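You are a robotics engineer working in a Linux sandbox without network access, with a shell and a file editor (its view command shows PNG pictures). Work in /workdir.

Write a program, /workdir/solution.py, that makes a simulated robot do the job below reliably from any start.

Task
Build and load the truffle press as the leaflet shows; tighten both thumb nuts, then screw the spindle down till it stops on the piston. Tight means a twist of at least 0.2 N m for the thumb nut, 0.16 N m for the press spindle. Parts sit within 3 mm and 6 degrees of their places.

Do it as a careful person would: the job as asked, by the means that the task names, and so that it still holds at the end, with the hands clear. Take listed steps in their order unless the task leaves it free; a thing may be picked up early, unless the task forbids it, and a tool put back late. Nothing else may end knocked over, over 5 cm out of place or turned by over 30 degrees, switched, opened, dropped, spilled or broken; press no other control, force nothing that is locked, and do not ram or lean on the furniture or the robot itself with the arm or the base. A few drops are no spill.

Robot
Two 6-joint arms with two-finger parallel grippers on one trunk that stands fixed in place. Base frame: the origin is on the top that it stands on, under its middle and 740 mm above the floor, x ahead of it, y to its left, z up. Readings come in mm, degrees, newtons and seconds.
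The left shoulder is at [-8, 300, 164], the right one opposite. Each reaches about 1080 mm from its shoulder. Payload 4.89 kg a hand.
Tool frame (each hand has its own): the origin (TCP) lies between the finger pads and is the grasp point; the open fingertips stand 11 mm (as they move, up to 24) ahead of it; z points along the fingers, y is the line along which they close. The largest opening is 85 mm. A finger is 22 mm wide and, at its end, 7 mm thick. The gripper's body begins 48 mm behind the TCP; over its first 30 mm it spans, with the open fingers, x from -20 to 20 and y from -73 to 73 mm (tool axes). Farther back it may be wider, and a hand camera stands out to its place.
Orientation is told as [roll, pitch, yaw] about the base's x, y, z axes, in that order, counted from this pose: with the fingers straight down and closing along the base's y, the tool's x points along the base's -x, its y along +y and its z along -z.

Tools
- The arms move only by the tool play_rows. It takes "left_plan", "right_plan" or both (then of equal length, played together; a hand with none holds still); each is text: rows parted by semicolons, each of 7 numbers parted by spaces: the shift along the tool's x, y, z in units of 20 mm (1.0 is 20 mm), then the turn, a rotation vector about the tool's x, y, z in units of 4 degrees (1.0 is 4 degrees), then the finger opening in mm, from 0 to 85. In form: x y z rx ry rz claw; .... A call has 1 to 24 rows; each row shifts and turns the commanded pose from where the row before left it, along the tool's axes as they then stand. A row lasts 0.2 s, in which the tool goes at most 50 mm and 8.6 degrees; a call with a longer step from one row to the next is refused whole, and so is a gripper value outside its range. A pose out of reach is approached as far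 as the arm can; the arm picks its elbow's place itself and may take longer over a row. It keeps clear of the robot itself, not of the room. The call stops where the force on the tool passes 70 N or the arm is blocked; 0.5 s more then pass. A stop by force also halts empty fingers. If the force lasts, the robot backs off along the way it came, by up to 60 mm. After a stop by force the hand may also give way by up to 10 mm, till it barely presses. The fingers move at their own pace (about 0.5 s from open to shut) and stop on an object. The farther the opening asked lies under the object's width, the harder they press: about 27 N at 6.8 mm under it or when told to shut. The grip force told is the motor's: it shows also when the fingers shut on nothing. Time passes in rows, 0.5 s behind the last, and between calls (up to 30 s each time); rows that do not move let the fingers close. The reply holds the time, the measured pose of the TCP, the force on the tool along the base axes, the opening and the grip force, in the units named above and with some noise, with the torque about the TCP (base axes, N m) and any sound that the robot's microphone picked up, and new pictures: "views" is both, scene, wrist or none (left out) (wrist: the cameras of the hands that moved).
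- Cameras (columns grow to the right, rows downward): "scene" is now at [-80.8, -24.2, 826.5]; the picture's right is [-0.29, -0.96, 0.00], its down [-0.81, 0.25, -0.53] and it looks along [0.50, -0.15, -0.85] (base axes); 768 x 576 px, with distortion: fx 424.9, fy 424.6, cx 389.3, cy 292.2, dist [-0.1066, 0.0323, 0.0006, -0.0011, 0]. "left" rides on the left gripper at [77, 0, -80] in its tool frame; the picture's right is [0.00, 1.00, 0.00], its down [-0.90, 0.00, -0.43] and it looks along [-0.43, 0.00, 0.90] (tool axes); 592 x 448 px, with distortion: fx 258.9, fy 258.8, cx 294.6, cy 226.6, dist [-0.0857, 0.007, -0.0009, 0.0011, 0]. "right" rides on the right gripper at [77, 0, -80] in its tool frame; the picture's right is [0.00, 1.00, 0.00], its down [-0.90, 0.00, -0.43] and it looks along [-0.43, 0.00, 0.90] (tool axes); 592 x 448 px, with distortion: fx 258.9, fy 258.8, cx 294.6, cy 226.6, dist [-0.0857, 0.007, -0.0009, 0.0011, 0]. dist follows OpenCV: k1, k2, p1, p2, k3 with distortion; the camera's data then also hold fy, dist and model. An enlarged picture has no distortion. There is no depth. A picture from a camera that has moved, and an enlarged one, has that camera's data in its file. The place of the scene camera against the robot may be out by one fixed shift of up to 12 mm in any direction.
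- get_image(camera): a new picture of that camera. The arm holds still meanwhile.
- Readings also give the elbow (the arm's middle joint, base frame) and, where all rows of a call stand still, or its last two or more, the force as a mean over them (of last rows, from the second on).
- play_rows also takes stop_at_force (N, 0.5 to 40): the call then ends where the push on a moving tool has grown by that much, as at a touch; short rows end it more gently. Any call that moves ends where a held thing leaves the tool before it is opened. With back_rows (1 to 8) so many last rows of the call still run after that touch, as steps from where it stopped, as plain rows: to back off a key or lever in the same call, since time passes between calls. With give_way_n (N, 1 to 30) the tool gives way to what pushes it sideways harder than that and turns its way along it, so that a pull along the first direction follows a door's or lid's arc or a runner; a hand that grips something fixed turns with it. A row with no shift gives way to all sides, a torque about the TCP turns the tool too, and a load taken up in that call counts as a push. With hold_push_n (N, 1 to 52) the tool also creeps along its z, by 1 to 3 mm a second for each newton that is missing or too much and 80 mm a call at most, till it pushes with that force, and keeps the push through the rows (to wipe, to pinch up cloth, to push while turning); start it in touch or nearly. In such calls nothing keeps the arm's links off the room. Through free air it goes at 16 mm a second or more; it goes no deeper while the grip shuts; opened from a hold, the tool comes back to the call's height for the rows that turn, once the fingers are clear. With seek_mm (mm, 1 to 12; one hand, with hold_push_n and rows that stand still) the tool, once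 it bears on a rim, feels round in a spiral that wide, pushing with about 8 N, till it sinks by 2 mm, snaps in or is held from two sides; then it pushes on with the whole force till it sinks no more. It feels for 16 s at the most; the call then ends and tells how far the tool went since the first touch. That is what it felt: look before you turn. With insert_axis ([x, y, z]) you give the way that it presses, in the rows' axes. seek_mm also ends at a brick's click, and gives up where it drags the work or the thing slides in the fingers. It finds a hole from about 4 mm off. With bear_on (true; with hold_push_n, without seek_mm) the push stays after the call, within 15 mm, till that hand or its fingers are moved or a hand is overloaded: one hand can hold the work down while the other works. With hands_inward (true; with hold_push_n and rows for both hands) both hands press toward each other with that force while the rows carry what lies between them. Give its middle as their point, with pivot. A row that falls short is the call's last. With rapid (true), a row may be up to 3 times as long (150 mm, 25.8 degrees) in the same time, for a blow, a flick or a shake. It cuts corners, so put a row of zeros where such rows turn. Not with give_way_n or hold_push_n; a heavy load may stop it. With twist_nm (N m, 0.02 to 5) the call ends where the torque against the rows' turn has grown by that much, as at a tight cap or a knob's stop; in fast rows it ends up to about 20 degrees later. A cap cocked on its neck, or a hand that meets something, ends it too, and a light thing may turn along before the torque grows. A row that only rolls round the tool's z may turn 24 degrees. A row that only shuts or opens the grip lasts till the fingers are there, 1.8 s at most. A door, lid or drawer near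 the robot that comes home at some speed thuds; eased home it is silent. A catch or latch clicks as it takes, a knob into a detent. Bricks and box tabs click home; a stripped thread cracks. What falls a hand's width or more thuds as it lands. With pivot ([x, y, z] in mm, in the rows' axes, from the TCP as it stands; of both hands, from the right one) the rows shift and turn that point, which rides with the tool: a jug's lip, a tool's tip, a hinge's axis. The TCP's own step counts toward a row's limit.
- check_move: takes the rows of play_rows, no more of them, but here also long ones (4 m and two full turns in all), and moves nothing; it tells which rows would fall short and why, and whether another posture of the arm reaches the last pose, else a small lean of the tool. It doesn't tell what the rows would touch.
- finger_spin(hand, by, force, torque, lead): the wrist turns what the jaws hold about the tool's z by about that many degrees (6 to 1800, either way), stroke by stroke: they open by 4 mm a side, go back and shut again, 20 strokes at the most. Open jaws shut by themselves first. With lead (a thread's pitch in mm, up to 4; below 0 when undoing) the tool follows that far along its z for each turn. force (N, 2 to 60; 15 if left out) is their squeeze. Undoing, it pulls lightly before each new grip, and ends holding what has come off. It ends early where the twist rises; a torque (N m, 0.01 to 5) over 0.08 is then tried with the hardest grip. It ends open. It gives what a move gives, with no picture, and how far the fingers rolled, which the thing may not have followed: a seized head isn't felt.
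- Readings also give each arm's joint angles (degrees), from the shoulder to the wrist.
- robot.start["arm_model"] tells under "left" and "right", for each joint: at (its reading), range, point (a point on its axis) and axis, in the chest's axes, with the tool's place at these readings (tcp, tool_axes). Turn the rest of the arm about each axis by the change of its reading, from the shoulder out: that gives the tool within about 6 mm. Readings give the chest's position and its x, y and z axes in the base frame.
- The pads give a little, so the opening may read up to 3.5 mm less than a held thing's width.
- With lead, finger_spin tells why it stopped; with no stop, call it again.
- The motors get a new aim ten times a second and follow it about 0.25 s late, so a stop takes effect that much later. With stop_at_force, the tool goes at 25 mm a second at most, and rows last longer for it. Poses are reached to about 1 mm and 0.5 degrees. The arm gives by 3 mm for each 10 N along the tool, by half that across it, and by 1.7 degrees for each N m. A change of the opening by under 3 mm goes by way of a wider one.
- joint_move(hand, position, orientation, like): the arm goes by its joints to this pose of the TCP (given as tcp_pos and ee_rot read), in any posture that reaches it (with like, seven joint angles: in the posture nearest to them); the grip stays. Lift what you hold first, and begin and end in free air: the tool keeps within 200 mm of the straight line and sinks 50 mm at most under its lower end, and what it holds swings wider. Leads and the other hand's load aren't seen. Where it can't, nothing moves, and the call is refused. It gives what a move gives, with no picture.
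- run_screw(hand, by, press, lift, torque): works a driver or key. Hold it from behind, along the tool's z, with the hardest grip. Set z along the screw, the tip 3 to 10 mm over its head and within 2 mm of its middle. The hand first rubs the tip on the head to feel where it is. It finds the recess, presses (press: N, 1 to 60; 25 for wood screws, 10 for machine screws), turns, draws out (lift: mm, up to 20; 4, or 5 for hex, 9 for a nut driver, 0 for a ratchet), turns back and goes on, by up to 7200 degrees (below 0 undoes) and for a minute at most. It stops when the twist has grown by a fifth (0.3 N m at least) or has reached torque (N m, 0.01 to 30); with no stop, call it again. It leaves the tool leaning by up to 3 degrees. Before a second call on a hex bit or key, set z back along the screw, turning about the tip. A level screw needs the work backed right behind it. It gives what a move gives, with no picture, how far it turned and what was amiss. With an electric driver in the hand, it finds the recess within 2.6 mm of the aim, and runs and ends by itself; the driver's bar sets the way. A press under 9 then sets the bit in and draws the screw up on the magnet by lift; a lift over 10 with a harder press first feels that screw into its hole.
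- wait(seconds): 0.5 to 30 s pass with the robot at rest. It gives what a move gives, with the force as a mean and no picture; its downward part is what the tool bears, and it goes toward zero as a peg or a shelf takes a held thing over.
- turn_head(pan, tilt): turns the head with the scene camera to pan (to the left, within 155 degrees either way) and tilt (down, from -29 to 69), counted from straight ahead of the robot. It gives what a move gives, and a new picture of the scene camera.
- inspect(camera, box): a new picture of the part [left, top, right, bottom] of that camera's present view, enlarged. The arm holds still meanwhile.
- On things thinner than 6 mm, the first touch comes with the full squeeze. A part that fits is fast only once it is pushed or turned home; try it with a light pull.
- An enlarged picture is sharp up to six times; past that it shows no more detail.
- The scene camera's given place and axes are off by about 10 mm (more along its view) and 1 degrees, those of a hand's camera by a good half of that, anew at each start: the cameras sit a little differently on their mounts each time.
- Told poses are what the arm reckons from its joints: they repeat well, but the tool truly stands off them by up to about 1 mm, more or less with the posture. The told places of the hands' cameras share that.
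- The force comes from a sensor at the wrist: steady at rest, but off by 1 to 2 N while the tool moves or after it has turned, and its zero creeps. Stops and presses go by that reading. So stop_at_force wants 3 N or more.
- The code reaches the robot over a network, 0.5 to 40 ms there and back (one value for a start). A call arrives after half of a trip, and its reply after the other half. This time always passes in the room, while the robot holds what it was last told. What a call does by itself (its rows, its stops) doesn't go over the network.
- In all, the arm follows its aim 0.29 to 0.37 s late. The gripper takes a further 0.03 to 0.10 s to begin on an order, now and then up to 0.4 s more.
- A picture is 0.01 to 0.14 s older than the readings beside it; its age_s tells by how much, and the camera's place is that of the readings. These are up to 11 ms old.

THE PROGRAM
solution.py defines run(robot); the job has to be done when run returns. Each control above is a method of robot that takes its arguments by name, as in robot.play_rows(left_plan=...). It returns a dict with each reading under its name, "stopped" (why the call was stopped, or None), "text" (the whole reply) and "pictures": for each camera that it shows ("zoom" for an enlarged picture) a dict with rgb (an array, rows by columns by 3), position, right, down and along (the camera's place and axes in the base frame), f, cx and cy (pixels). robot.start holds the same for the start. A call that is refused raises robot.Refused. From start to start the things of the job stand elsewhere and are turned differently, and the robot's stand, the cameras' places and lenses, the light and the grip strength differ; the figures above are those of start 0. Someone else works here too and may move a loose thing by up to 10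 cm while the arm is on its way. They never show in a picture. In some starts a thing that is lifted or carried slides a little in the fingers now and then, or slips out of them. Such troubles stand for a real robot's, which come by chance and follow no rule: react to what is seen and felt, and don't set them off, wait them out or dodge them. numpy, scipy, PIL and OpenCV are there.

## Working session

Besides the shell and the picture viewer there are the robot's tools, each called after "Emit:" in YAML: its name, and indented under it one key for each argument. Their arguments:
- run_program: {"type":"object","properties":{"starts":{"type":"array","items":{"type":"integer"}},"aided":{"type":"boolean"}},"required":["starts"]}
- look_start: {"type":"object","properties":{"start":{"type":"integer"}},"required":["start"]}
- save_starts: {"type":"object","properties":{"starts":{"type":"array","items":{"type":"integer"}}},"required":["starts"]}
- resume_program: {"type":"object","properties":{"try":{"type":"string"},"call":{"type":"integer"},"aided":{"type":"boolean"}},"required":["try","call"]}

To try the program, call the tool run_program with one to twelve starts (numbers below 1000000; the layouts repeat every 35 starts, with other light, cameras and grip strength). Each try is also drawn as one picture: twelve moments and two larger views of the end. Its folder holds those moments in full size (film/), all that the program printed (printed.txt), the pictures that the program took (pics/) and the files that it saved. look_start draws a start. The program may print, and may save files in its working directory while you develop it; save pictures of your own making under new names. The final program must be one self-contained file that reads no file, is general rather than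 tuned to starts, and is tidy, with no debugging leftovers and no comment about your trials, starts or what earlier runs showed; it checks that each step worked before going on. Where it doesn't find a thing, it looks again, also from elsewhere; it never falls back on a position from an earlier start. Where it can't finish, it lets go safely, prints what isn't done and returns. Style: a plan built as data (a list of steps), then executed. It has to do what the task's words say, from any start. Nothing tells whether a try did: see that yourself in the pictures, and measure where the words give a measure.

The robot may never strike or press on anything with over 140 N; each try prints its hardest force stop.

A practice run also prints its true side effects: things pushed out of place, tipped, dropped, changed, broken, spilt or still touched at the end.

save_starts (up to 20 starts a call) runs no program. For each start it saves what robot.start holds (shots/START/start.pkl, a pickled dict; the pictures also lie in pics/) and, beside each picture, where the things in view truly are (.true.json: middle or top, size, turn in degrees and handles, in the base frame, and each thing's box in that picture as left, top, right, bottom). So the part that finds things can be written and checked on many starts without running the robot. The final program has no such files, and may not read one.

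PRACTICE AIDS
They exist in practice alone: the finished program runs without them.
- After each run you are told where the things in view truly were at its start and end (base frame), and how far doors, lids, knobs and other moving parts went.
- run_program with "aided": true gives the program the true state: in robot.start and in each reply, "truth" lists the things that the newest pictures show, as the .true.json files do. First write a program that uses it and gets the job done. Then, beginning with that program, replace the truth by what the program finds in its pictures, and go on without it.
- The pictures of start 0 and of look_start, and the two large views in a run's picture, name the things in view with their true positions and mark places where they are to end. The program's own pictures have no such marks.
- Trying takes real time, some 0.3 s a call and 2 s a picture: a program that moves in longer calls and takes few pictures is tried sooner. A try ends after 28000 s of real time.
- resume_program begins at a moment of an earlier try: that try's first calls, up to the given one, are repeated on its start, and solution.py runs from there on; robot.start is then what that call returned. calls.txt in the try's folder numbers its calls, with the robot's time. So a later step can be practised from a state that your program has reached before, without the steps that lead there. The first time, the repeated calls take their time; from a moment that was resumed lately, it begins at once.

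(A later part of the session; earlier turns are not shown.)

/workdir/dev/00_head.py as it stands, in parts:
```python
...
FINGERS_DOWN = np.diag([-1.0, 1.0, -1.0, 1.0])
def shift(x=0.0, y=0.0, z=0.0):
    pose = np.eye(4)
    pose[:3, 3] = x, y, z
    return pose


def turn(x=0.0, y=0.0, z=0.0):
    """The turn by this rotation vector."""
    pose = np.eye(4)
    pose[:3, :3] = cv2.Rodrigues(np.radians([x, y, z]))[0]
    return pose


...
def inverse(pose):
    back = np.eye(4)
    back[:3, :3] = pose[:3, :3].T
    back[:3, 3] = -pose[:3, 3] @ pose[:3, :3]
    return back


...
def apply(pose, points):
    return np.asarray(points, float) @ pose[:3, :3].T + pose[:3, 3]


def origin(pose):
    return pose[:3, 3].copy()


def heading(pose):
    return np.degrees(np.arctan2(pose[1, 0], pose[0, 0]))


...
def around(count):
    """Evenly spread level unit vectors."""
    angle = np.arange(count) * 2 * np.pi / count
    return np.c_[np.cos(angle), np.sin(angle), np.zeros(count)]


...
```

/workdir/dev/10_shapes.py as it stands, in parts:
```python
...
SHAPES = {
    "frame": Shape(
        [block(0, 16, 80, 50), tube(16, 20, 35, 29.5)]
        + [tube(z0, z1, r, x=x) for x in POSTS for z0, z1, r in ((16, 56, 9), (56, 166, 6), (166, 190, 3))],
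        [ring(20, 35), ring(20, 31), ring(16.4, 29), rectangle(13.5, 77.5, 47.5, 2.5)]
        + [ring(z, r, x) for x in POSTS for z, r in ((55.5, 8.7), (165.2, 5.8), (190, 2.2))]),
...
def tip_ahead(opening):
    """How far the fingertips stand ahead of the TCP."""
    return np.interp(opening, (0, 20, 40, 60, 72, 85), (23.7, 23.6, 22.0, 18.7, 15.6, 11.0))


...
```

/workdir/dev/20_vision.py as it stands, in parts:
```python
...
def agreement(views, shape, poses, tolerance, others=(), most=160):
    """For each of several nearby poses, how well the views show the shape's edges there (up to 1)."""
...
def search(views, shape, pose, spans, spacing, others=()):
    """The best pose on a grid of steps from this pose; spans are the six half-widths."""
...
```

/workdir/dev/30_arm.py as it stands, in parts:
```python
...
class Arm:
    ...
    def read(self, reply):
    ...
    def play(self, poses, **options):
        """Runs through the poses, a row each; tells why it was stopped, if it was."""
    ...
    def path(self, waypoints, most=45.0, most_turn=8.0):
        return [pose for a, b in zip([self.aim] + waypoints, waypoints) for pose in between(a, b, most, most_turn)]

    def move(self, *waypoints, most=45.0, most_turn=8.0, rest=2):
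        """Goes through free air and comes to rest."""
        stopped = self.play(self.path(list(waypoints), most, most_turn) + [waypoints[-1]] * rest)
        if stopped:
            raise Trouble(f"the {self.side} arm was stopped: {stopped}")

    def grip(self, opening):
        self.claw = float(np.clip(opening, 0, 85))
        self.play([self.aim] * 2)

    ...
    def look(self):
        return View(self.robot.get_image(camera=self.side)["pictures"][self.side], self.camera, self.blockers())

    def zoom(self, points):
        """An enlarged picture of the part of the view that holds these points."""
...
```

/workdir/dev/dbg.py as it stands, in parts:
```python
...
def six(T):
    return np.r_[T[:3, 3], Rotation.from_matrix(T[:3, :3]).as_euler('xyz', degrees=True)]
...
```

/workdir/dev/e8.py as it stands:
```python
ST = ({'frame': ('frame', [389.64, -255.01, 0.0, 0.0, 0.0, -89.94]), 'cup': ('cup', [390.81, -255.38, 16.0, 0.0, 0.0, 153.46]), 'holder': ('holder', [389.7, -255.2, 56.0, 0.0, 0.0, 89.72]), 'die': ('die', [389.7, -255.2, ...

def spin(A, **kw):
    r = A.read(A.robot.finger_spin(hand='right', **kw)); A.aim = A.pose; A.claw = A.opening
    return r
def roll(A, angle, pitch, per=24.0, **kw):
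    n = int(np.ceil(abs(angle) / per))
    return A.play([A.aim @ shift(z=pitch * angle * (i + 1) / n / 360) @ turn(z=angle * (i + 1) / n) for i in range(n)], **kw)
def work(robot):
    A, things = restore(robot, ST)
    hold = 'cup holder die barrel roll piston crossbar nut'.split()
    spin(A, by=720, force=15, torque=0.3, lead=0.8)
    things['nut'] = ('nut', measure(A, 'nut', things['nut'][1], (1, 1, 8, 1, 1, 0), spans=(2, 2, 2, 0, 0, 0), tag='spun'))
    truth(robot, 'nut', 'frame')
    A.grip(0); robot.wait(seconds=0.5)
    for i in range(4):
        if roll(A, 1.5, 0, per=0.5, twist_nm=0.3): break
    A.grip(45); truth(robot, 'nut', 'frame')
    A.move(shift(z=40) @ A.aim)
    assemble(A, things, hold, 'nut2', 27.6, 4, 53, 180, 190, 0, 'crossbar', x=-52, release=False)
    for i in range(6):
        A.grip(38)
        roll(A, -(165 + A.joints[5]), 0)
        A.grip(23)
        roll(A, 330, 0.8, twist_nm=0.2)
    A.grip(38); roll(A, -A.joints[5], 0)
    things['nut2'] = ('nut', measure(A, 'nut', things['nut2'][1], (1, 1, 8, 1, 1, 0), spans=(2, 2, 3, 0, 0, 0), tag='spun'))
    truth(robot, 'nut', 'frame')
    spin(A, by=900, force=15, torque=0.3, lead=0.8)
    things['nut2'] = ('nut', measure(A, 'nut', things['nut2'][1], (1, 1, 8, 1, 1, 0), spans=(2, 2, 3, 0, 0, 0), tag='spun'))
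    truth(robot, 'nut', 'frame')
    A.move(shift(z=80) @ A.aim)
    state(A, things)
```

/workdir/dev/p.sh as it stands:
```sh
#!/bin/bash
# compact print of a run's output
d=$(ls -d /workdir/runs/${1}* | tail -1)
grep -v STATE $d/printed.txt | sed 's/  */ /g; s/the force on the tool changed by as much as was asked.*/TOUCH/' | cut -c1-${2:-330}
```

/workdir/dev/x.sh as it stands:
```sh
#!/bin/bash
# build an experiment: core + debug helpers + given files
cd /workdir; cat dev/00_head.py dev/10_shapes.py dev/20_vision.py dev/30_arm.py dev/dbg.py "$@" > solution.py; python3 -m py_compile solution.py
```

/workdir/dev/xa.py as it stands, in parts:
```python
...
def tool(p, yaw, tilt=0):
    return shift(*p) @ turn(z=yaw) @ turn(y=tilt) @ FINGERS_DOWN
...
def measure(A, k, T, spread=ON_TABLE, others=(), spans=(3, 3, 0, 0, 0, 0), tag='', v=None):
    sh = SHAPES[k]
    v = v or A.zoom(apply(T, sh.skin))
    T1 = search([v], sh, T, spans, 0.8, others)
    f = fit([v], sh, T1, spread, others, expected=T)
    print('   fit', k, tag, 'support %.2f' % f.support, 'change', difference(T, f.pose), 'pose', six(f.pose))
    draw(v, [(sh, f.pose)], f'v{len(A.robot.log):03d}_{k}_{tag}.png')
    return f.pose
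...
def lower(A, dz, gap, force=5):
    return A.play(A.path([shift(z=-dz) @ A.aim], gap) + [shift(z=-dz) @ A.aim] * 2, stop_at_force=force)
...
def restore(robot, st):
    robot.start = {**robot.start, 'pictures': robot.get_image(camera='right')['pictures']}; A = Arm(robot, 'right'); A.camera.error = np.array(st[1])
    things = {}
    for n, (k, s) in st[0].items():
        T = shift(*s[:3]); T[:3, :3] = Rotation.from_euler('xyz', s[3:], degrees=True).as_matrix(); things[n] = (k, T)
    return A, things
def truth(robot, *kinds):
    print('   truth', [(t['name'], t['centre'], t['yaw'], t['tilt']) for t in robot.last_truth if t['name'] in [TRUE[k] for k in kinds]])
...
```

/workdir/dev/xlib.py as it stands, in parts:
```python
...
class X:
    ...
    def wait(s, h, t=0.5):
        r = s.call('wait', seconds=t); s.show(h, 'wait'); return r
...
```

Emit:
resume_program:
  try: "012_start4"
  call: 200
  aided: true

```text
start 4: the program ran to its end; ended at 574 s after 53 calls; force stops 0; side effects: none; picture: runs/013_start4/film.png
truly, at the start (base frame, mm): press frame middle [390.0, -255.0, 95.0], turned -90.0 degrees; catch cup middle [235.0, -204.0, 13.0], turned -156.0 degrees; die holder middle [380.0, -91.0, 9.0], turned 10.0 degrees; brass die middle [224.0, -65.0, 8.0], turned 106.0 degrees; press barrel middle [495.0, -346.0, 40.0], turned -49.0 degrees; chilled paste roll middle [610.0, -11.0, 29.0], turned -107.0 degrees; press piston middle [495.0, -232.0, 12.0], turned -102.0 degrees; press crossbar middle [409.0, -493.0, 7.0], turned -4.0 degrees; thumb nut middle [399.0, -434.0, 8.0], turned 101.0 degrees; thumb nut middle [345.0, -367.0, 8.0], turned 104.0 degrees; press spindle middle [279.0, -417.0, 16.0], turned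 164.0 degrees; fountain auger middle [450.0, 35.0, 88.0], turned -90.0 degrees; small white board middle [523.0, -70.0, 2.0], turned -90.0 degrees; auger holder middle [450.0, 35.0, 30.0], turned -90.0 degrees; leaflet middle [697.0, -267.0, 133.0], turned -89.0 degrees; fountain tower middle [428.0, 135.0, 70.0], turned -90.0 degrees
truly, at the end (base frame, mm): press frame middle [389.0, -255.0, 95.0], turned -90.0 degrees; catch cup middle [389.0, -255.0, 29.0], turned 154.0 degrees; die holder middle [389.0, -255.0, 65.0], turned 90.0 degrees; press barrel middle [390.0, -255.0, 104.0], turned 171.0 degrees; press piston middle [390.0, -256.0, 146.0], turned 118.0 degrees; press crossbar middle [389.0, -256.0, 173.0], turned 90.0 degrees; thumb nut middle [389.0, -307.0, 188.0], turned 19.0 degrees; thumb nut middle [389.0, -203.0, 188.0], turned -33.0 degrees; press spindle middle [279.0, -417.0, 16.0], turned 164.0 degrees; fountain base middle [353.0, 270.0, 41.0], turned -90.0 degrees; fountain auger middle [450.0, 35.0, 88.0], turned -90.0 degrees; fountain tower middle [428.0, 135.0, 70.0], turned -90.0 degrees; small white board middle [523.0, -70.0, 2.0], turned -90.0 degrees; spindle holder middle [460.0, -425.0, 20.0], turned -90.0 degrees; auger holder middle [450.0, 35.0, 30.0], turned -90.0 degrees; leaflet middle [697.0, -267.0, 133.0], turned -89.0 degrees
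.17, -0.18] o27.1 g14.4 
  [44] 535.6 play_r2  [389.6, -203.7, 204.8] [-0.7, -0.7, -152.2] F[-8.4, 1.6, -0.4] M[-0.21, -1.02, -0.2] o38.4 g0.0 
  [45] 539.1 play_r14  [389.8, -203.6, 204.3] [-0.2, -1.1, 178.4] F[-0.4, 0.1, -0.3] M[-0.01, -0.05, 0.0] o38.4 g0.0 
  [46] 540.3 play_r2  [389.7, -203.6, 204.4] [-0.2, -1.1, 178.4] F[-0.6, -0.4, 0.0] M[0.05, -0.06, -0.02] o27.1 g14.4 
  [47] 543.7 play_r14 {'twist_nm': 0.2} [390.0, -203.5, 203.7] [-0.6, -0.7, -151.8] F[-7.7, 0.2, 0.1] M[0.0, -0.93, -0.19] o26.8 g15.2 
  [48] 544.8 play_r2  [390.0, -203.5, 203.6] [-0.6, -0.7, -151.8] F[-8.0, 1.4, -0.2] M[-0.2, -0.95, -0.2] o38.4 g0.0 
  [49] 546.8 play_r7  [390.2, -203.5, 203.5] [0.4, 0.9, 13.5] F[-3.3, 0.7, 0.3] M[-0.1, -0.4, -0.09] o38.4 g0.1 
   fit nut spun support 0.88 change [-0.6   1.5   0.51 -0.1  -0.2   0.  ] pose [ 389.89 -203.21  180.51   -0.1    -0.2     0.53]
   truth [('press frame', [389.0, -255.0, 95.0], -90.0, 0), ('thumb nut', [389.0, -307.0, 188.0], 19.0, 0), ('thumb nut', [389.0, -203.0, 188.0], -167.0, 0)]
  [51] 572.8 finger1 {'by': 900, 'force': 15, 'torque': 0.3, 'lead': 0.8} [389.3, -203.2, 203.7] [0.5, 0.9, 13.5] F[-3.3, 0.8, 0.0] M[-0.11, -0.38, -0.08] o42.0 g0.1 fingers rolled: 199.0 | strokes: 4 | stopped: the twist at the wrist rose to the torque asked for
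   fit nut spun support 0.87 change [-0.34  0.5  -0.16 -0.04 -0.18  0.  ] pose [ 389.55 -202.71  180.35   -0.13   -0.38    0.53]
   truth [('press frame', [389.0, -255.0, 95.0], -90.0, 0), ('thumb nut', [389.0, -307.0, 188.0], 19.0, 0), ('thumb nut', [389.0, -203.0, 188.0], -33.0, 0)]
  [53] 574.3 play_r4  [389.1, -203.8, 283.5] [0.5, 0.9, 13.5] F[-3.4, 0.8, -0.3] M[-0.1, -0.4, -0.11] o42.0 g0.0 
STATE ({'frame': ('frame', [389.64, -255.01, 0.0, 0.0, 0.0, -89.94]), 'cup': ('cup', [390.81, -255.38, 16.0, 0.0, 0.0, 153.46]), 'holder': ('holder', [389.7, -255.2, 56.0, 0.0, 0.0, 89.72]), 'die': ('die', [389.7, -255.2, 60.0, 0.0, 0.0, 54.84]), 'barrel': ('barrel', [389.7, -255.2, 64.0, 0.0, 0.0, 170.76]), 'roll': ('roll', [389.7, -255.2, 76.0, 0.0, 0.0, -151.89]), 'piston': ('piston', [389.7, -255.2, 134.0, 0.0, 0.0, 118.19]), 'crossbar': ('crossbar', [390.56, -256.7, 166.0, 0.0, 0.0, 89.61]), 'nut': ('nut', [390.2, -307.38, 180.84, 0.26, -0.34, 51.1]), 'nut2': ('nut', [389.55, -202.71, 180.35, -0.13, -0.38, 0.53]), 'spindle': ('spindle', [266.5, -461.06, 5.43, 77.0, 0.0, 164.0]), 'stand': ('stand', [460.2, -425.28, 0.0, 0.0, 0.0, -0.16])}, [1.534, 1.608, -3.38, -0.321, -0.098, -0.105])
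```

```bash
cd /workdir; dev/p.sh 013 600
```

```text
 [2] 457.7 finger1 {'by': 720, 'force': 15, 'torque': 0.3, 'lead': 0.8} [389.1, -308.6, 206.9] [0.3, 1.3, -85.7] F[-0.7, 0.2, 0.1] M[-0.03, -0.07, -0.03] o41.2 g0.1 fingers rolled: 19.0 | strokes: 2 | stopped: the twist at the wrist rose to the torque asked for
 fit nut spun support 0.88 change [-0.68 0.13 0.84 0.26 -0.34 0. ] pose [ 390.2 -307.38 180.84 0.26 -0.34 51.1 ]
 truth [('press frame', [389.0, -256.0, 95.0], -90.0, 0), ('thumb nut', [389.0, -308.0, 188.0], 19.0, 0), ('thumb nut', [345.0, -367.0, 8.0], 104.0, 0)]
 [4] 459.1 play_r2 [389.1, -308.7, 207.1] [0.2, 1.3, -85.7] F[-0.4, 0.3, 0.2] M[0.03, -0.21, -0.1] o27.1 g37.4 
 [5] 460.1 wait1 {'seconds': 0.5} [389.1, -308.7, 207.1] [0.2, 1.3, -85.7] F[0.2, 0.6, -0.3] M[-0.02, -0.1, -0.08] o27.1 g38.0 
 [6] 461.4 play_r3 {'twist_nm': 0.3} [389.1, -308.6, 207.1] [0.2, 1.2, -86.3] F[1.4, -0.5, 0.3] M[0.0, 0.04, 0.01] o26.8 g37.9 stopped in row 3 (right hand): the torque grew by the amount asked; the commanded pose is now the measured one
 [7] 462.6 play_r2 [389.1, -308.6, 207.1] [0.2, 1.2, -86.3] F[0.3, -0.4, 0.5] M[0.05, 0.04, 0.01] o45.1 g0.0 
 truth [('press frame', [389.0, -256.0, 95.0], -90.0, 0), ('thumb nut', [389.0, -308.0, 188.0], 19.0, 0), ('thumb nut', [345.0, -367.0, 8.0], 104.0, 0)]
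 [8] 463.8 play_r3 [389.1, -308.6, 246.9] [0.2, 1.2, -86.3] F[0.2, -0.4, -0.1] M[0.05, 0.02, 0.01] o45.1 g0.1 
== nut2
 [9] 469.1 play_r24 [344.8, -366.7, 100.0] [0.2, -0.2, 53.1] F[5.1, -1.6, 1.1] M[0.21, 0.63, 0.14] o50.4 g0.1 
 [10] 470.3 play_r3 [344.9, -366.8, 99.8] [-0.1, -0.1, 53.2] F[5.2, -1.2, 0.9] M[0.16, 0.64, 0.13] o50.4 g0.1 
 fit nut table support 0.95 change [ 0.38 -0.02 0. 0. 0. -0. ] pose [ 344.93 -366.73 0. 0. 0. 103.67]
 [12] 471.4 play_r2 [344.4, -366.5, 52.2] [0.0, -0.1, 53.2] F[4.9, -1.1, 0.7] M[0.14, 0.58, 0.12] o50.4 g0.0 
 [13] 473.6 play_r8 {'stop_at_force': 6} [344.7, -366.5, 26.5] [0.0, -0.1, 53.2] F[-0.1, 0.2, -0.1] M[-0.03, 0.0, 0.0] o50.4 g0.0 
 [14] 475.4 play_r2 [344.7, -366.5, 26.5] [-0.1, -0.1, 53.2] F[-0.3, -0.1, -0.3] M[0.01, -0.03, 0.0] o27.6 g37.1 
 [15] 477.6 play_r8 [344.5, -367.0, 289.4] [0.0, -0.1, 53.2] F[0.1, 0.3, -0.9] M[-0.04, 0.03, -0.02] o27.6 g36.9 
 [16] 481.8 play_r18 [389.2, -202.9, 221.7] [0.1, -0.1, -49.8] F[-4.1, 0.6, -0.4] M[-0.08, -0.5, -0.1] o27.6 g37.9 
 fit nut inhand support 0.86 change [ 1.46 -0.27 -0.08 -0.32 -1.1 0. ] pose [ 390.42 -203.3 195.12 -0.25 -1.17 0.67]
 fit crossbar target support 0.79 change [-1.77 0.13 0. 0. 0. -0.48] pose [ 390.56 -256.7 166. 0. 0. 89.61]
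 [19] 483.3 play_r3 [389.1, -204.3, 219.1] [-0.6, 0.8, -49.8] F[-3.8, 1.1, -1.0] M[-0.14, -0.45, -0.09] o27.6 g37.4 
 [20] 484.4 play_r3 [389.2, -204.4, 218.9] [-0.5, 0.8, -49.8] F[-3.4, 0.7, -1.2] M[-0.08, -0.41, -0.09] o27.6 g36.9 
 [21] 485.6 play_r3 [390.0, -204.9, 218.5] [-0.6, 0.8, -50.3] F[-3.8, 0.6, -0.9] M[-0.08, -0.45, -0.09] o27.6 g38.2 
 [22] 486.8 play_r3 [390.5, -204.3, 218.8] [-0.6, 0.8, -49.8] F[-4.6, 1.0, -0.6] M[-0.14, -0.58, -0.1] o27.6 g37.2 
 [23] 489.1 play_r18 {'stop_at_force': 4} [390.0, -204.1, 211.5] [-0.6, 0.8, -49.8] F[0.6, -0.6, -0.4] M[0.04, 0.05, 0.02] o27.6 g36.5 stopped in row 9 (right hand): TOUCH
stopped in row 9 (right hand): TOUCH
 part at [ 390.7 -204.39 184.9 -0. -0.06 0.67] force [ 0.6 -0.6 -0.4]
 [24] 490.4 play_r2 [390.0, -204.1, 211.5] [-0.6, 0.8, -49.8] F[0.5, 0.1, -0.5] M[-0.02, 0.07, 0.01] o38.4 g0.1 
 [25] 492.9 play_r10 [390.1, -204.0, 211.2] [-0.3, -1.0, 178.2] F[6.0, -1.4, -0.1] M[0.19, 0.72, 0.15] o38.4 g0.1 
 [26] 494.1 play_r2 [390.1, -204.0, 211.2] [-0.2, -1.0, 178.1] F[6.4, -2.0, -0.2] M[0.27, 0.78, 0.14] o28.1 g18.5 
 [27] 497.6 play_r14 {'twist_nm': 0.2} [390.1, -203.8, 209.6] [-0.8, -0.6, -151.9] F[-8.2, 1.6, 0.4] M[-0.27, -0.96, -0.18] o28.1 g18.1 
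 [28] 498.8 play_r2 [390.0, -204.0, 210.6] [-0.8, -0.6, -151.9] F[-7.9, 1.8, -0.2] M[-0.25, -0.95, -0.22] o37.9 g0.2 
 [29] 502.3 play_r14 [390.3, -204.0, 210.2] [-0.2, -0.8, 178.1] F[-0.1, 0.0, -0.4] M[-0.01, -0.01, -0.01] o37.9 g0.0 
 [30] 503.4 play_r2 [390.5, -204.0, 210.2] [-0.3, -0.8, 178.1] F[2.2, 3.2, -0.4] M[-0.01, -0.09, -0.02] o28.1 g18.3 
 [31] 506.8 play_r14 {'twist_nm': 0.2} [390.4, -203.6, 208.5] [-0.7, -0.7, -152.3] F[-8.4, 1.5, 0.4] M[-0.17, -1.11, -0.17] o27.6 g18.0 
 [32] 508.0 play_r2 [389.6, -204.4, 208.6] [-0.7, -0.7, -151.8] F[-8.2, 1.7, -0.1] M[-0.23, -0.97, -0.2] o37.9 g0.1 
 [33] 511.4 play_r14 [389.7, -203.7, 208.4] [-0.2, -0.7, 178.0] F[-0.2, -0.1, 0.0] M[0.01, -0.02, 0.01] o37.9 g0.1 
 [34] 512.6 play_r2 [389.7, -203.7, 208.5] [-0.3, -0.7, 178.0] F[-2.4, 2.0, 0.5] M[0.03, 0.01, -0.01] o27.6 g18.8 
 [35] 516.0 play_r14 {'twist_nm': 0.2} [389.8, -203.7, 207.5] [-0.6, -0.7, -152.1] F[-8.4, 1.3, 0.1] M[-0.18, -0.97, -0.18] o27.6 g18.3 
 [36] 517.1 play_r2 [389.8, -203.7, 207.5] [-0.6, -0.7, -152.2] F[-7.9, 1.4, -0.1] M[-0.19, -0.94, -0.2] o37.6 g0.0 
 [37] 520.5 play_r14 [390.0, -203.7, 207.0] [-0.2, -0.9, 178.3] F[0.3, 0.0, -0.4] M[0.0, 0.05, 0.01] o37.6 g0.1 
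 [38] 521.7 play_r2 [390.0, -203.6, 207.1] [-0.3, -0.9, 178.2] F[0.3, -0.2, -0.6] M[0.03, 0.04, -0.01] o27.6 g18.5 
 [39] 525.1 play_r14 {'twist_nm': 0.2} [390.0, -203.6, 206.0] [-0.7, -0.6, -151.7] F[-8.6, 1.2, 0.5] M[-0.17, -1.09, -0.16] o27.6 g17.4 
 [40] 526.3 play_r2 [390.0, -203.6, 206.0] [-0.7, -0.6, -151.8] F[-8.8, 1.8, 0.3] M[-0.25, -1.07, -0.2] o38.4 g0.1 
 [41] 529.6 play_r14 [390.1, -203.5, 205.6] [-0.2, -0.8, 178.2] F[0.1, 0.1, 0.6] M[-0.02, 0.01, 0.0] o38.4 g0.0 
 [42] 530.8 play_r2 [390.0, -203.6, 205.7] [-0.3, -0.8, 178.2] F[-1.0, -0.2, 0.8] M[-0.02, -0.05, 0.02] o27.1 g15.4 
 [43] 534.4 play_r14 {'twist_nm': 0.2} [389.7, -203.7, 204.8] [-0.7, -0.7, -152.2] F[-9.8, 1.2, -0.1] M[-0.25, -1.17, -0.18] o27.1 g14.4 
 [44] 535.6 play_r2 [389.6, -203.7, 204.8] [-0.7, -0.7, -152.2] F[-8.4, 1.6, -0.4] M[-0.21, -1.02, -0.2] o38.4 g0.0 
 [45] 539.1 play_r14 [389.8, -203.6, 204.3] [-0.2, -1.1, 178.4] F[-0.4, 0.1, -0.3] M[-0.01, -0.05, 0.0] o38.4 g0.0 
 [46] 540.3 play_r2 [389.7, -203.6, 204.4] [-0.2, -1.1, 178.4] F[-0.6, -0.4, 0.0] M[0.05, -0.06, -0.02] o27.1 g14.4 
 [47] 543.7 play_r14 {'twist_nm': 0.2} [390.0, -203.5, 203.7] [-0.6, -0.7, -151.8] F[-7.7, 0.2, 0.1] M[0.0, -0.93, -0.19] o26.8 g15.2 
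 [48] 544.8 play_r2 [390.0, -203.5, 203.6] [-0.6, -0.7, -151.8] F[-8.0, 1.4, -0.2] M[-0.2, -0.95, -0.2] o38.4 g0.0 
 [49] 546.8 play_r7 [390.2, -203.5, 203.5] [0.4, 0.9, 13.5] F[-3.3, 0.7, 0.3] M[-0.1, -0.4, -0.09] o38.4 g0.1 
 fit nut spun support 0.88 change [-0.6 1.5 0.51 -0.1 -0.2 0. ] pose [ 389.89 -203.21 180.51 -0.1 -0.2 0.53]
 truth [('press frame', [389.0, -255.0, 95.0], -90.0, 0), ('thumb nut', [389.0, -307.0, 188.0], 19.0, 0), ('thumb nut', [389.0, -203.0, 188.0], -167.0, 0)]
 [51] 572.8 finger1 {'by': 900, 'force': 15, 'torque': 0.3, 'lead': 0.8} [389.3, -203.2, 203.7] [0.5, 0.9, 13.5] F[-3.3, 0.8, 0.0] M[-0.11, -0.38, -0.08] o42.0 g0.1 fingers rolled: 199.0 | strokes: 4 | stopped: the twist at the wrist rose to the torque asked for
 fit nut spun support 0.87 change [-0.34 0.5 -0.16 -0.04 -0.18 0. ] pose [ 389.55 -202.71 180.35 -0.13 -0.38 0.53]
 truth [('press frame', [389.0, -255.0, 95.0], -90.0, 0), ('thumb nut', [389.0, -307.0, 188.0], 19.0, 0), ('thumb nut', [389.0, -203.0, 188.0], -33.0, 0)]
 [53] 574.3 play_r4 [389.1, -203.8, 283.5] [0.5, 0.9, 13.5] F[-3.4, 0.8, -0.3] M[-0.1, -0.4, -0.11] o42.0 g0.0 
```

```bash
cd /workdir; tail -1 runs/013_start4/calls.txt
python3 - <<'E'
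st=[l for l in open('/workdir/runs/013_start4/printed.txt') if l.startswith('STATE')][-1][6:]
e8=open('/workdir/dev/e8.py').read()
lib=e8[e8.index('def spin'):e8.index('def work')]
open('/workdir/dev/xa.py','a').write(lib+'''
def take_spindle(A, things, lam):
    T = things['spindle'][1]; sh = SHAPES['spindle']
    A.claw = 70
    def grasp(T):
        K = apply(T, [0, 0, 85]); a = T[:3, 2]
        return tool(K, np.degrees(np.arctan2(a[1], a[0])), lam) @ shift(z=-6)
    G = grasp(T)
    A.move(shift(z=290 - G[2, 3]) @ G, G @ shift(z=-70), rest=3)
    T = measure(A, 'spindle', T, (5, 0.5, 5, 1, 6, 0), spans=(5, 0, 5, 0, 6, 0), tag='table')
    G = grasp(T)
    A.move(G @ shift(z=-30), rest=0)
    A.play(A.path([G], 4) + [G], stop_at_force=6)
    held = inverse(A.pose) @ T
    A.grip(0)
    A.move(shift(z=330 - G[2, 3]) @ G)
    return held
def inhand2(A, held):
    T = measure(A, 'spindle', A.pose @ held, (2, 2, 2, 5, 2, 0), tag='inhand', spans=(0, 3, 2, 8, 0, 0))
    return inverse(A.pose) @ T
''')
open('/workdir/dev/e9.py','w').write('ST = '+st+'''
def work(robot):
    A, things = restore(robot, ST)
    held = take_spindle(A, things, 38)
    F = things['frame'][1]
    G = shift(*origin(F)[:2], 0) @ turn(z=heading(A.aim @ held))
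    A.move(shift(z=250) @ G @ inverse(held), shift(z=205) @ G @ inverse(held), rest=3)
    held = inhand2(A, held)
    TT = measure(A, 'crossbar', things['crossbar'][1], others=[(SHAPES['spindle'], A.pose @ held)] + [(SHAPES['nut'], things[n][1]) for n in ('nut', 'nut2')], tag='target')
    G = shift(*origin(TT)[:2], 0) @ turn(z=heading(A.aim @ held))
    goal = shift(z=184) @ G @ inverse(held)
    A.move(goal, most=15)
    print(lower(A, 22, 1, 4)); print('   part at', six(A.pose @ held))
    A.grip(60); robot.wait(seconds=2)
    T = measure(A, 'spindle', A.pose @ held, (2, 2, 2, 5, 5, 0), tag='free', spans=(2, 2, 2, 0, 0, 0)); truth(robot, 'spindle', 'frame')
    A.move(A.aim @ shift(z=-50), rest=0)
    z = 76 + 2 + tip_ahead(47)
    top = shift(*origin(TT)[:2], T[2, 3] + z) @ turn(z=0) @ FINGERS_DOWN
    A.move(shift(z=50) @ top)
    T = measure(A, 'spindle', T, (2, 2, 2, 5, 5, 0), tag='free', spans=(2, 2, 2, 0, 0, 0)); truth(robot, 'spindle', 'frame')
    A.move(top, most=10)
    for i in range(4):
        A.grip(58)
        roll(A, -(165 + A.joints[5]), 0)
        A.grip(42)
        if roll(A, 330, 3, twist_nm=0.2): break
        A.look(); truth(robot, 'spindle', 'frame')
    A.grip(58); roll(A, -A.joints[5], 0)
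    T = measure(A, 'spindle', shift(z=-11) @ T, (2, 2, 5, 5, 5, 0), tag='spun', spans=(1, 1, 8, 0, 0, 0)); truth(robot, 'spindle', 'frame')
    spin(A, by=1080, force=15, torque=0.25, lead=3)
    T = measure(A, 'spindle', shift(z=158 - T[2, 3]) @ T, (2, 2, 5, 5, 5, 0), tag='spun', spans=(1, 1, 8, 0, 0, 0)); truth(robot, 'spindle', 'frame', 'piston', 'roll')
    A.grip(0)
    for i in range(4):
        if roll(A, 2, 0, per=0.5, twist_nm=0.22): break
    A.grip(65); A.move(shift(z=60) @ A.aim); A.look(); truth(robot, 'spindle', 'frame', 'piston', 'roll')
''')
E
dev/x.sh dev/xa.py dev/e9.py
```

```text
253 574.3 s play_rows
```

Emit:
resume_program:
  try: "013_start4"
  call: 253
  aided: true

```text
start 4: the program crashed; ended at 578 s after 2 calls; force stops 1, the hardest at 70 N; side effects: pp nut0 is still touched; picture: runs/014_start4/film.png
truly, at the start (base frame, mm): press frame middle [390.0, -255.0, 95.0], turned -90.0 degrees; catch cup middle [235.0, -204.0, 13.0], turned -156.0 degrees; die holder middle [380.0, -91.0, 9.0], turned 10.0 degrees; brass die middle [224.0, -65.0, 8.0], turned 106.0 degrees; press barrel middle [495.0, -346.0, 40.0], turned -49.0 degrees; chilled paste roll middle [610.0, -11.0, 29.0], turned -107.0 degrees; press piston middle [495.0, -232.0, 12.0], turned -102.0 degrees; press crossbar middle [409.0, -493.0, 7.0], turned -4.0 degrees; thumb nut middle [399.0, -434.0, 8.0], turned 101.0 degrees; thumb nut middle [345.0, -367.0, 8.0], turned 104.0 degrees; press spindle middle [279.0, -417.0, 16.0], turned 164.0 degrees; fountain auger middle [450.0, 35.0, 88.0], turned -90.0 degrees; small white board middle [523.0, -70.0, 2.0], turned -90.0 degrees; auger holder middle [450.0, 35.0, 30.0], turned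 -90.0 degrees; leaflet middle [697.0, -267.0, 133.0], turned -89.0 degrees; fountain tower middle [428.0, 135.0, 70.0], turned -90.0 degrees
truly, at the end (base frame, mm): press frame middle [389.0, -255.0, 95.0], turned -90.0 degrees; catch cup middle [389.0, -255.0, 29.0], turned 154.0 degrees; die holder middle [389.0, -255.0, 65.0], turned 90.0 degrees; press barrel middle [390.0, -255.0, 104.0], turned 171.0 degrees; press piston middle [389.0, -255.0, 146.0], turned 117.0 degrees; press crossbar middle [389.0, -256.0, 173.0], turned 90.0 degrees; thumb nut middle [389.0, -203.0, 188.0], turned -33.0 degrees; press spindle middle [279.0, -417.0, 16.0], turned 164.0 degrees; spindle holder middle [460.0, -425.0, 20.0], turned -90.0 degrees; fountain base middle [353.0, 270.0, 41.0], turned -90.0 degrees; fountain tower middle [428.0, 135.0, 70.0], turned -90.0 degrees; fountain auger middle [450.0, 35.0, 88.0], turned -90.0 degrees; leaflet middle [689.0, 270.0, 133.0], turned -90.0 degrees; small fountain tier middle [265.0, 150.0, 13.0], turned -90.0 degrees; small white board middle [523.0, -70.0, 2.0], turned -90.0 degrees; leaflet middle [697.0, -267.0, 133.0], turned -89.0 degrees
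  [2] 577.7 play_r17  [298.9, -349.7, 146.7] [-0.4, 38.7, 73.1] F[-5.1, -2.6, 1.9] M[0.21, -0.39, 0.05] o74.4 g0.0 stops so far: 1, the hardest at 70 N | stopped in row 15 (right hand): the force on the tool passed its limit at 70 N (the readings are from after the stop); the commanded pose is now the measured one
Traceback (most recent call last):
  File "solution.py", line 565, in run
    try: work(robot)
         ~~~~^^^^^^^
  File "solution.py", line 706, in work
    held = take_spindle(A, things, 38)
  File "solution.py", line 690, in take_spindle
    A.move(shift(z=290 - G[2, 3]) @ G, G @ shift(z=-70), rest=3)
    ~~~~~~^^^^^^^^^^^^^^^^^^^^^^^^^^^^^^^^^^^^^^^^^^^^^^^^^^^^^^
  File "solution.py", line 498, in move
    raise Trouble(f"the {self.side} arm was stopped: {stopped}")
<run_path>.Trouble: the right arm was stopped: stopped in row 15 (right hand): the force on the tool passed its limit at 70 N (the readings are from after the stop); the commanded pose is now the measured one
```

```bash
cd /workdir; dev/p.sh 014 400
```

```text
 [2] 577.7 play_r17 [298.9, -349.7, 146.7] [-0.4, 38.7, 73.1] F[-5.1, -2.6, 1.9] M[0.21, -0.39, 0.05] o74.4 g0.0 stops so far: 1, the hardest at 70 N | stopped in row 15 (right hand): the force on the tool passed its limit at 70 N (the readings are from after the stop); the commanded pose is now the measured one
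Traceback (most recent call last):
 File "solution.py", line 565, in run
 try: work(robot)
 ~~~~^^^^^^^
 File "solution.py", line 706, in work
 held = take_spindle(A, things, 38)
 File "solution.py", line 690, in take_spindle
 A.move(shift(z=290 - G[2, 3]) @ G, G @ shift(z=-70), rest=3)
 ~~~~~~^^^^^^^^^^^^^^^^^^^^^^^^^^^^^^^^^^^^^^^^^^^^^^^^^^^^^^
 File "solution.py", line 498, in move
 raise Trouble(f"the {self.side} arm was stopped: {stopped}")
<run_path>.Trouble: the right arm was stopped: stopped in row 15 (right hand): the force on the tool passed its limit at 70 N (the readings are from after the stop); the commanded pose is now the measured one
```

```bash
cd /workdir; sed -i 's/take_spindle(A, things, 38)/take_spindle(A, things, 10)/; s/A.move(shift(z=250) @ G @ inverse(held), shift(z=205)/A.move(shift(x=-60, y=-60, z=330) @ G @ inverse(held), shift(z=330) @ G @ inverse(held), shift(z=205)/' dev/e9.py; dev/x.sh dev/xa.py dev/e9.py
```

```text
(no output)
```

Emit:
resume_program:
  try: "013_start4"
  call: 253
  aided: true

```text
start 4: the program crashed; ended at 584 s after 7 calls; force stops 0; side effects: none; picture: runs/015_start4/film.png
truly, at the start (base frame, mm): press frame middle [390.0, -255.0, 95.0], turned -90.0 degrees; catch cup middle [235.0, -204.0, 13.0], turned -156.0 degrees; die holder middle [380.0, -91.0, 9.0], turned 10.0 degrees; brass die middle [224.0, -65.0, 8.0], turned 106.0 degrees; press barrel middle [495.0, -346.0, 40.0], turned -49.0 degrees; chilled paste roll middle [610.0, -11.0, 29.0], turned -107.0 degrees; press piston middle [495.0, -232.0, 12.0], turned -102.0 degrees; press crossbar middle [409.0, -493.0, 7.0], turned -4.0 degrees; thumb nut middle [399.0, -434.0, 8.0], turned 101.0 degrees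; thumb nut middle [345.0, -367.0, 8.0], turned 104.0 degrees; press spindle middle [279.0, -417.0, 16.0], turned 164.0 degrees; fountain auger middle [450.0, 35.0, 88.0], turned -90.0 degrees; small white board middle [523.0, -70.0, 2.0], turned -90.0 degrees; auger holder middle [450.0, 35.0, 30.0], turned -90.0 degrees; leaflet middle [697.0, -267.0, 133.0], turned -89.0 degrees; fountain tower middle [428.0, 135.0, 70.0], turned -90.0 degrees
truly, at the end (base frame, mm): press frame middle [389.0, -255.0, 95.0], turned -90.0 degrees; catch cup middle [389.0, -255.0, 29.0], turned 154.0 degrees; die holder middle [389.0, -255.0, 65.0], turned 90.0 degrees; press barrel middle [390.0, -255.0, 104.0], turned 171.0 degrees; press piston middle [390.0, -256.0, 146.0], turned 118.0 degrees; press crossbar middle [389.0, -256.0, 173.0], turned 90.0 degrees; thumb nut middle [389.0, -307.0, 188.0], turned 19.0 degrees; thumb nut middle [389.0, -203.0, 188.0], turned -33.0 degrees; press spindle middle [255.0, -408.0, 16.0], turned -87.0 degrees; spindle holder middle [460.0, -425.0, 20.0], turned -90.0 degrees; fountain base middle [353.0, 270.0, 41.0], turned -90.0 degrees; fountain tower middle [428.0, 135.0, 70.0], turned -90.0 degrees; fountain auger middle [450.0, 35.0, 88.0], turned -90.0 degrees; leaflet middle [689.0, 270.0, 133.0], turned -90.0 degrees; small fountain tier middle [265.0, 150.0, 13.0], turned -90.0 degrees; gift box lid middle [430.0, -735.0, 30.0], turned -90.0 degrees
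  [2] 578.2 play_r16  [292.0, -368.0, 99.4] [0.1, 9.7, 73.8] F[-1.5, -0.3, 0.1] M[0.03, -0.18, 0.0] o70.0 g0.0 
   fit spindle table support 0.15 change [-0.92 -0.28 -0.74 -0.35 -3.29 -0.  ] pose [ 267.2  -461.94    4.99   76.67   -0.75  160.8 ]
  [4] 579.2 play_r1  [295.5, -377.5, 60.2] [0.1, 9.8, 70.5] F[-1.6, -0.1, 0.4] M[0.01, -0.18, 0.0] o70.0 g0.2 
  [5] 581.6 play_r9 {'stop_at_force': 6} [293.8, -382.1, 30.6] [0.0, 9.8, 70.5] F[0.0, 0.3, 0.4] M[-0.04, -0.02, -0.01] o70.0 g0.0 
  [6] 583.0 play_r2  [295.6, -382.7, 33.8] [-0.2, 10.0, 70.5] F[0.9, 0.5, 9.4] M[-0.2, 0.07, -0.01] o0.0 g27.4 
  [7] 584.0 play_r9  [293.9, -382.6, 63.0] [-0.3, 9.7, 70.6] F[0.2, 0.3, 0.1] M[-0.04, 0.03, -0.02] o0.0 g30.3 stopped in row 3 (right hand): the held thing left the tool; the commanded pose is now the measured one
Traceback (most recent call last):
  File "solution.py", line 565, in run
    try: work(robot)
         ~~~~^^^^^^^
  File "solution.py", line 706, in work
    held = take_spindle(A, things, 10)
  File "solution.py", line 697, in take_spindle
    A.move(shift(z=330 - G[2, 3]) @ G)
    ~~~~~~^^^^^^^^^^^^^^^^^^^^^^^^^^^^
  File "solution.py", line 498, in move
    raise Trouble(f"the {self.side} arm was stopped: {stopped}")
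<run_path>.Trouble: the right arm was stopped: stopped in row 3 (right hand): the held thing left the tool; the commanded pose is now the measured one
```

```bash
cd /workdir; dev/p.sh 015 400
```

```text
 [2] 578.2 play_r16 [292.0, -368.0, 99.4] [0.1, 9.7, 73.8] F[-1.5, -0.3, 0.1] M[0.03, -0.18, 0.0] o70.0 g0.0 
 fit spindle table support 0.15 change [-0.92 -0.28 -0.74 -0.35 -3.29 -0. ] pose [ 267.2 -461.94 4.99 76.67 -0.75 160.8 ]
 [4] 579.2 play_r1 [295.5, -377.5, 60.2] [0.1, 9.8, 70.5] F[-1.6, -0.1, 0.4] M[0.01, -0.18, 0.0] o70.0 g0.2 
 [5] 581.6 play_r9 {'stop_at_force': 6} [293.8, -382.1, 30.6] [0.0, 9.8, 70.5] F[0.0, 0.3, 0.4] M[-0.04, -0.02, -0.01] o70.0 g0.0 
 [6] 583.0 play_r2 [295.6, -382.7, 33.8] [-0.2, 10.0, 70.5] F[0.9, 0.5, 9.4] M[-0.2, 0.07, -0.01] o0.0 g27.4 
 [7] 584.0 play_r9 [293.9, -382.6, 63.0] [-0.3, 9.7, 70.6] F[0.2, 0.3, 0.1] M[-0.04, 0.03, -0.02] o0.0 g30.3 stopped in row 3 (right hand): the held thing left the tool; the commanded pose is now the measured one
Traceback (most recent call last):
 File "solution.py", line 565, in run
 try: work(robot)
 ~~~~^^^^^^^
 File "solution.py", line 706, in work
 held = take_spindle(A, things, 10)
 File "solution.py", line 697, in take_spindle
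 A.move(shift(z=330 - G[2, 3]) @ G)
 ~~~~~~^^^^^^^^^^^^^^^^^^^^^^^^^^^^
 File "solution.py", line 498, in move
 raise Trouble(f"the {self.side} arm was stopped: {stopped}")
<run_path>.Trouble: the right arm was stopped: stopped in row 3 (right hand): the held thing left the tool; the commanded pose is now the measured one
```

```bash
cd /workdir; ls runs/015_start4 runs/015_start4/pics; python3 dev/mont.py /tmp/m.png 2 0.8 runs/015_start4/v003_spindle_table.png runs/015_start4/pics/*right.png runs/009_start4/pics/*right.png 2>&1 | tail -1; cat dev/mont.py
```

```text
runs/015_start4:
calls.txt
film
film.png
log.pkl
pics
printed.txt
solution.py
v003_spindle_table.png

runs/015_start4/pics:
301_right.json
301_right.png
303_zoom.json
303_zoom.png
import sys, os
from PIL import Image, ImageDraw
def mont(paths, out, cols=3, scale=1.0):
    ims=[Image.open(p).convert('RGB') for p in paths]
    w=int(max(i.width for i in ims)*scale); h=int(max(i.height for i in ims)*scale)
    rows=(len(ims)+cols-1)//cols
    W=Image.new('RGB',(w*cols,h*rows))
    for k,(i,p) in enumerate(zip(ims,paths)):
        i=i.resize((int(i.width*scale),int(i.height*scale)),Image.LANCZOS)
        ImageDraw.Draw(i).text((3,3),os.path.basename(p),fill=(255,255,0))
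        W.paste(i,((k%cols)*w,(k//cols)*h))
    W.save(out)
if __name__=='__main__':
    mont(sys.argv[4:], sys.argv[1], int(sys.argv[2]), float(sys.argv[3]))
```

View /workdir/runs/015_start4/v003_spindle_table.png

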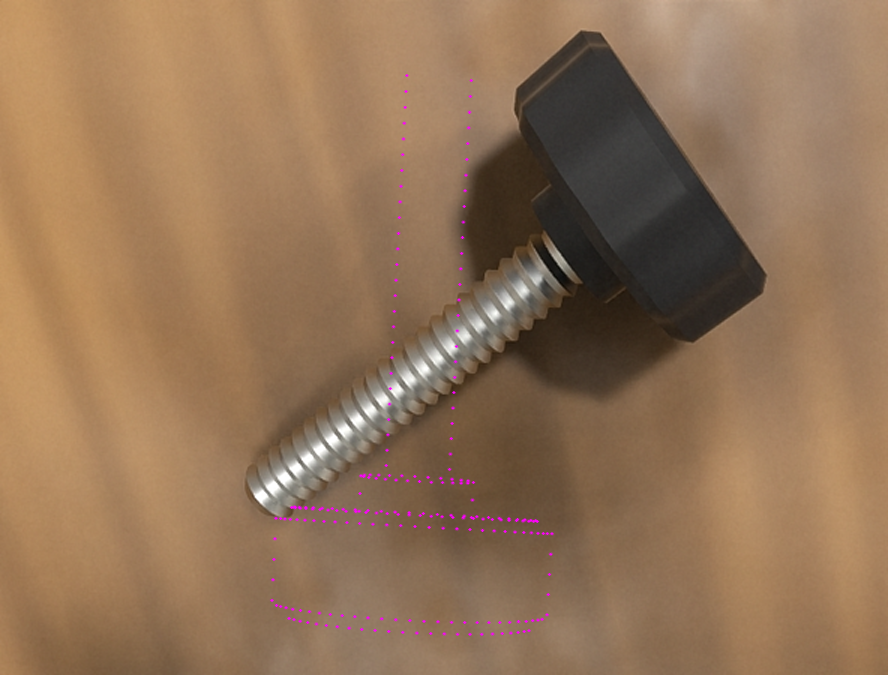

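```bash
cd /workdir
python3 - <<'E'
s=open('/workdir/dev/xa.py').read()
s=s.replace('''    G = grasp(T)
    A.move(shift(z=290 - G[2, 3]) @ G, G @ shift(z=-70), rest=3)
''','''    c = apply(T, sh.middle)
    A.move(tool([c[0] + 20, c[1], 290], 0), tool([c[0] + 20, c[1], 150], 0), rest=3)
    v = A.zoom(c + 60 * around(8))
    cands = [shift(*c) @ turn(z=a) @ turn(x=77) @ shift(*-sh.middle) for a in range(0, 360, 5)]
    cands = [search([v], sh, T, (4, 0, 4, 0, 0, 0), 2.0) for T in cands]
    T = max(cands, key=lambda T: agreement([v], sh, [T], 1.5)[0])
    T = measure(A, 'spindle', T, (5, 0.5, 5, 1, 6, 0), spans=(3, 0, 3, 0, 4, 0), tag='far', v=v)
    G = grasp(T)
    A.move(G @ shift(z=-120), G @ shift(z=-70), rest=3)
''')
open('/workdir/dev/xa.py','w').write(s)
E
sed -i 's/take_spindle(A, things, 10)/take_spindle(A, things, 30)/' dev/e9.py
python3 - <<'E'
s=open('/workdir/dev/e9.py').read()
s=s.replace("    G = shift(*origin(F)[:2], 0) @ turn(z=heading(A.aim @ held))\n","    G = shift(*origin(F)[:2], 0) @ turn(z=heading(A.aim @ held)); print(six(A.aim), six(G @ inverse(held)))\n")
open('/workdir/dev/e9.py','w').write(s)
E
dev/x.sh dev/xa.py dev/e9.py
```

```text
(no output)
```

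```bash
cd /workdir; ls runs/009_start4/pics | head -20; python3 dev/mont.py /tmp/m.png 3 0.9 $(ls runs/009_start4/pics/*right.png | head -5) shots/4/pics/000_left.png
```

```text
000_left.json
000_left.png
000_right.json
000_right.png
000_scene.json
000_scene.png
005_right.json
005_right.png
007_right.json
007_right.png
010_right.json
010_right.png
012_right.json
012_right.png
015_right.json
015_right.png
067_zoom.json
067_zoom.png
075_zoom.json
075_zoom.png
```

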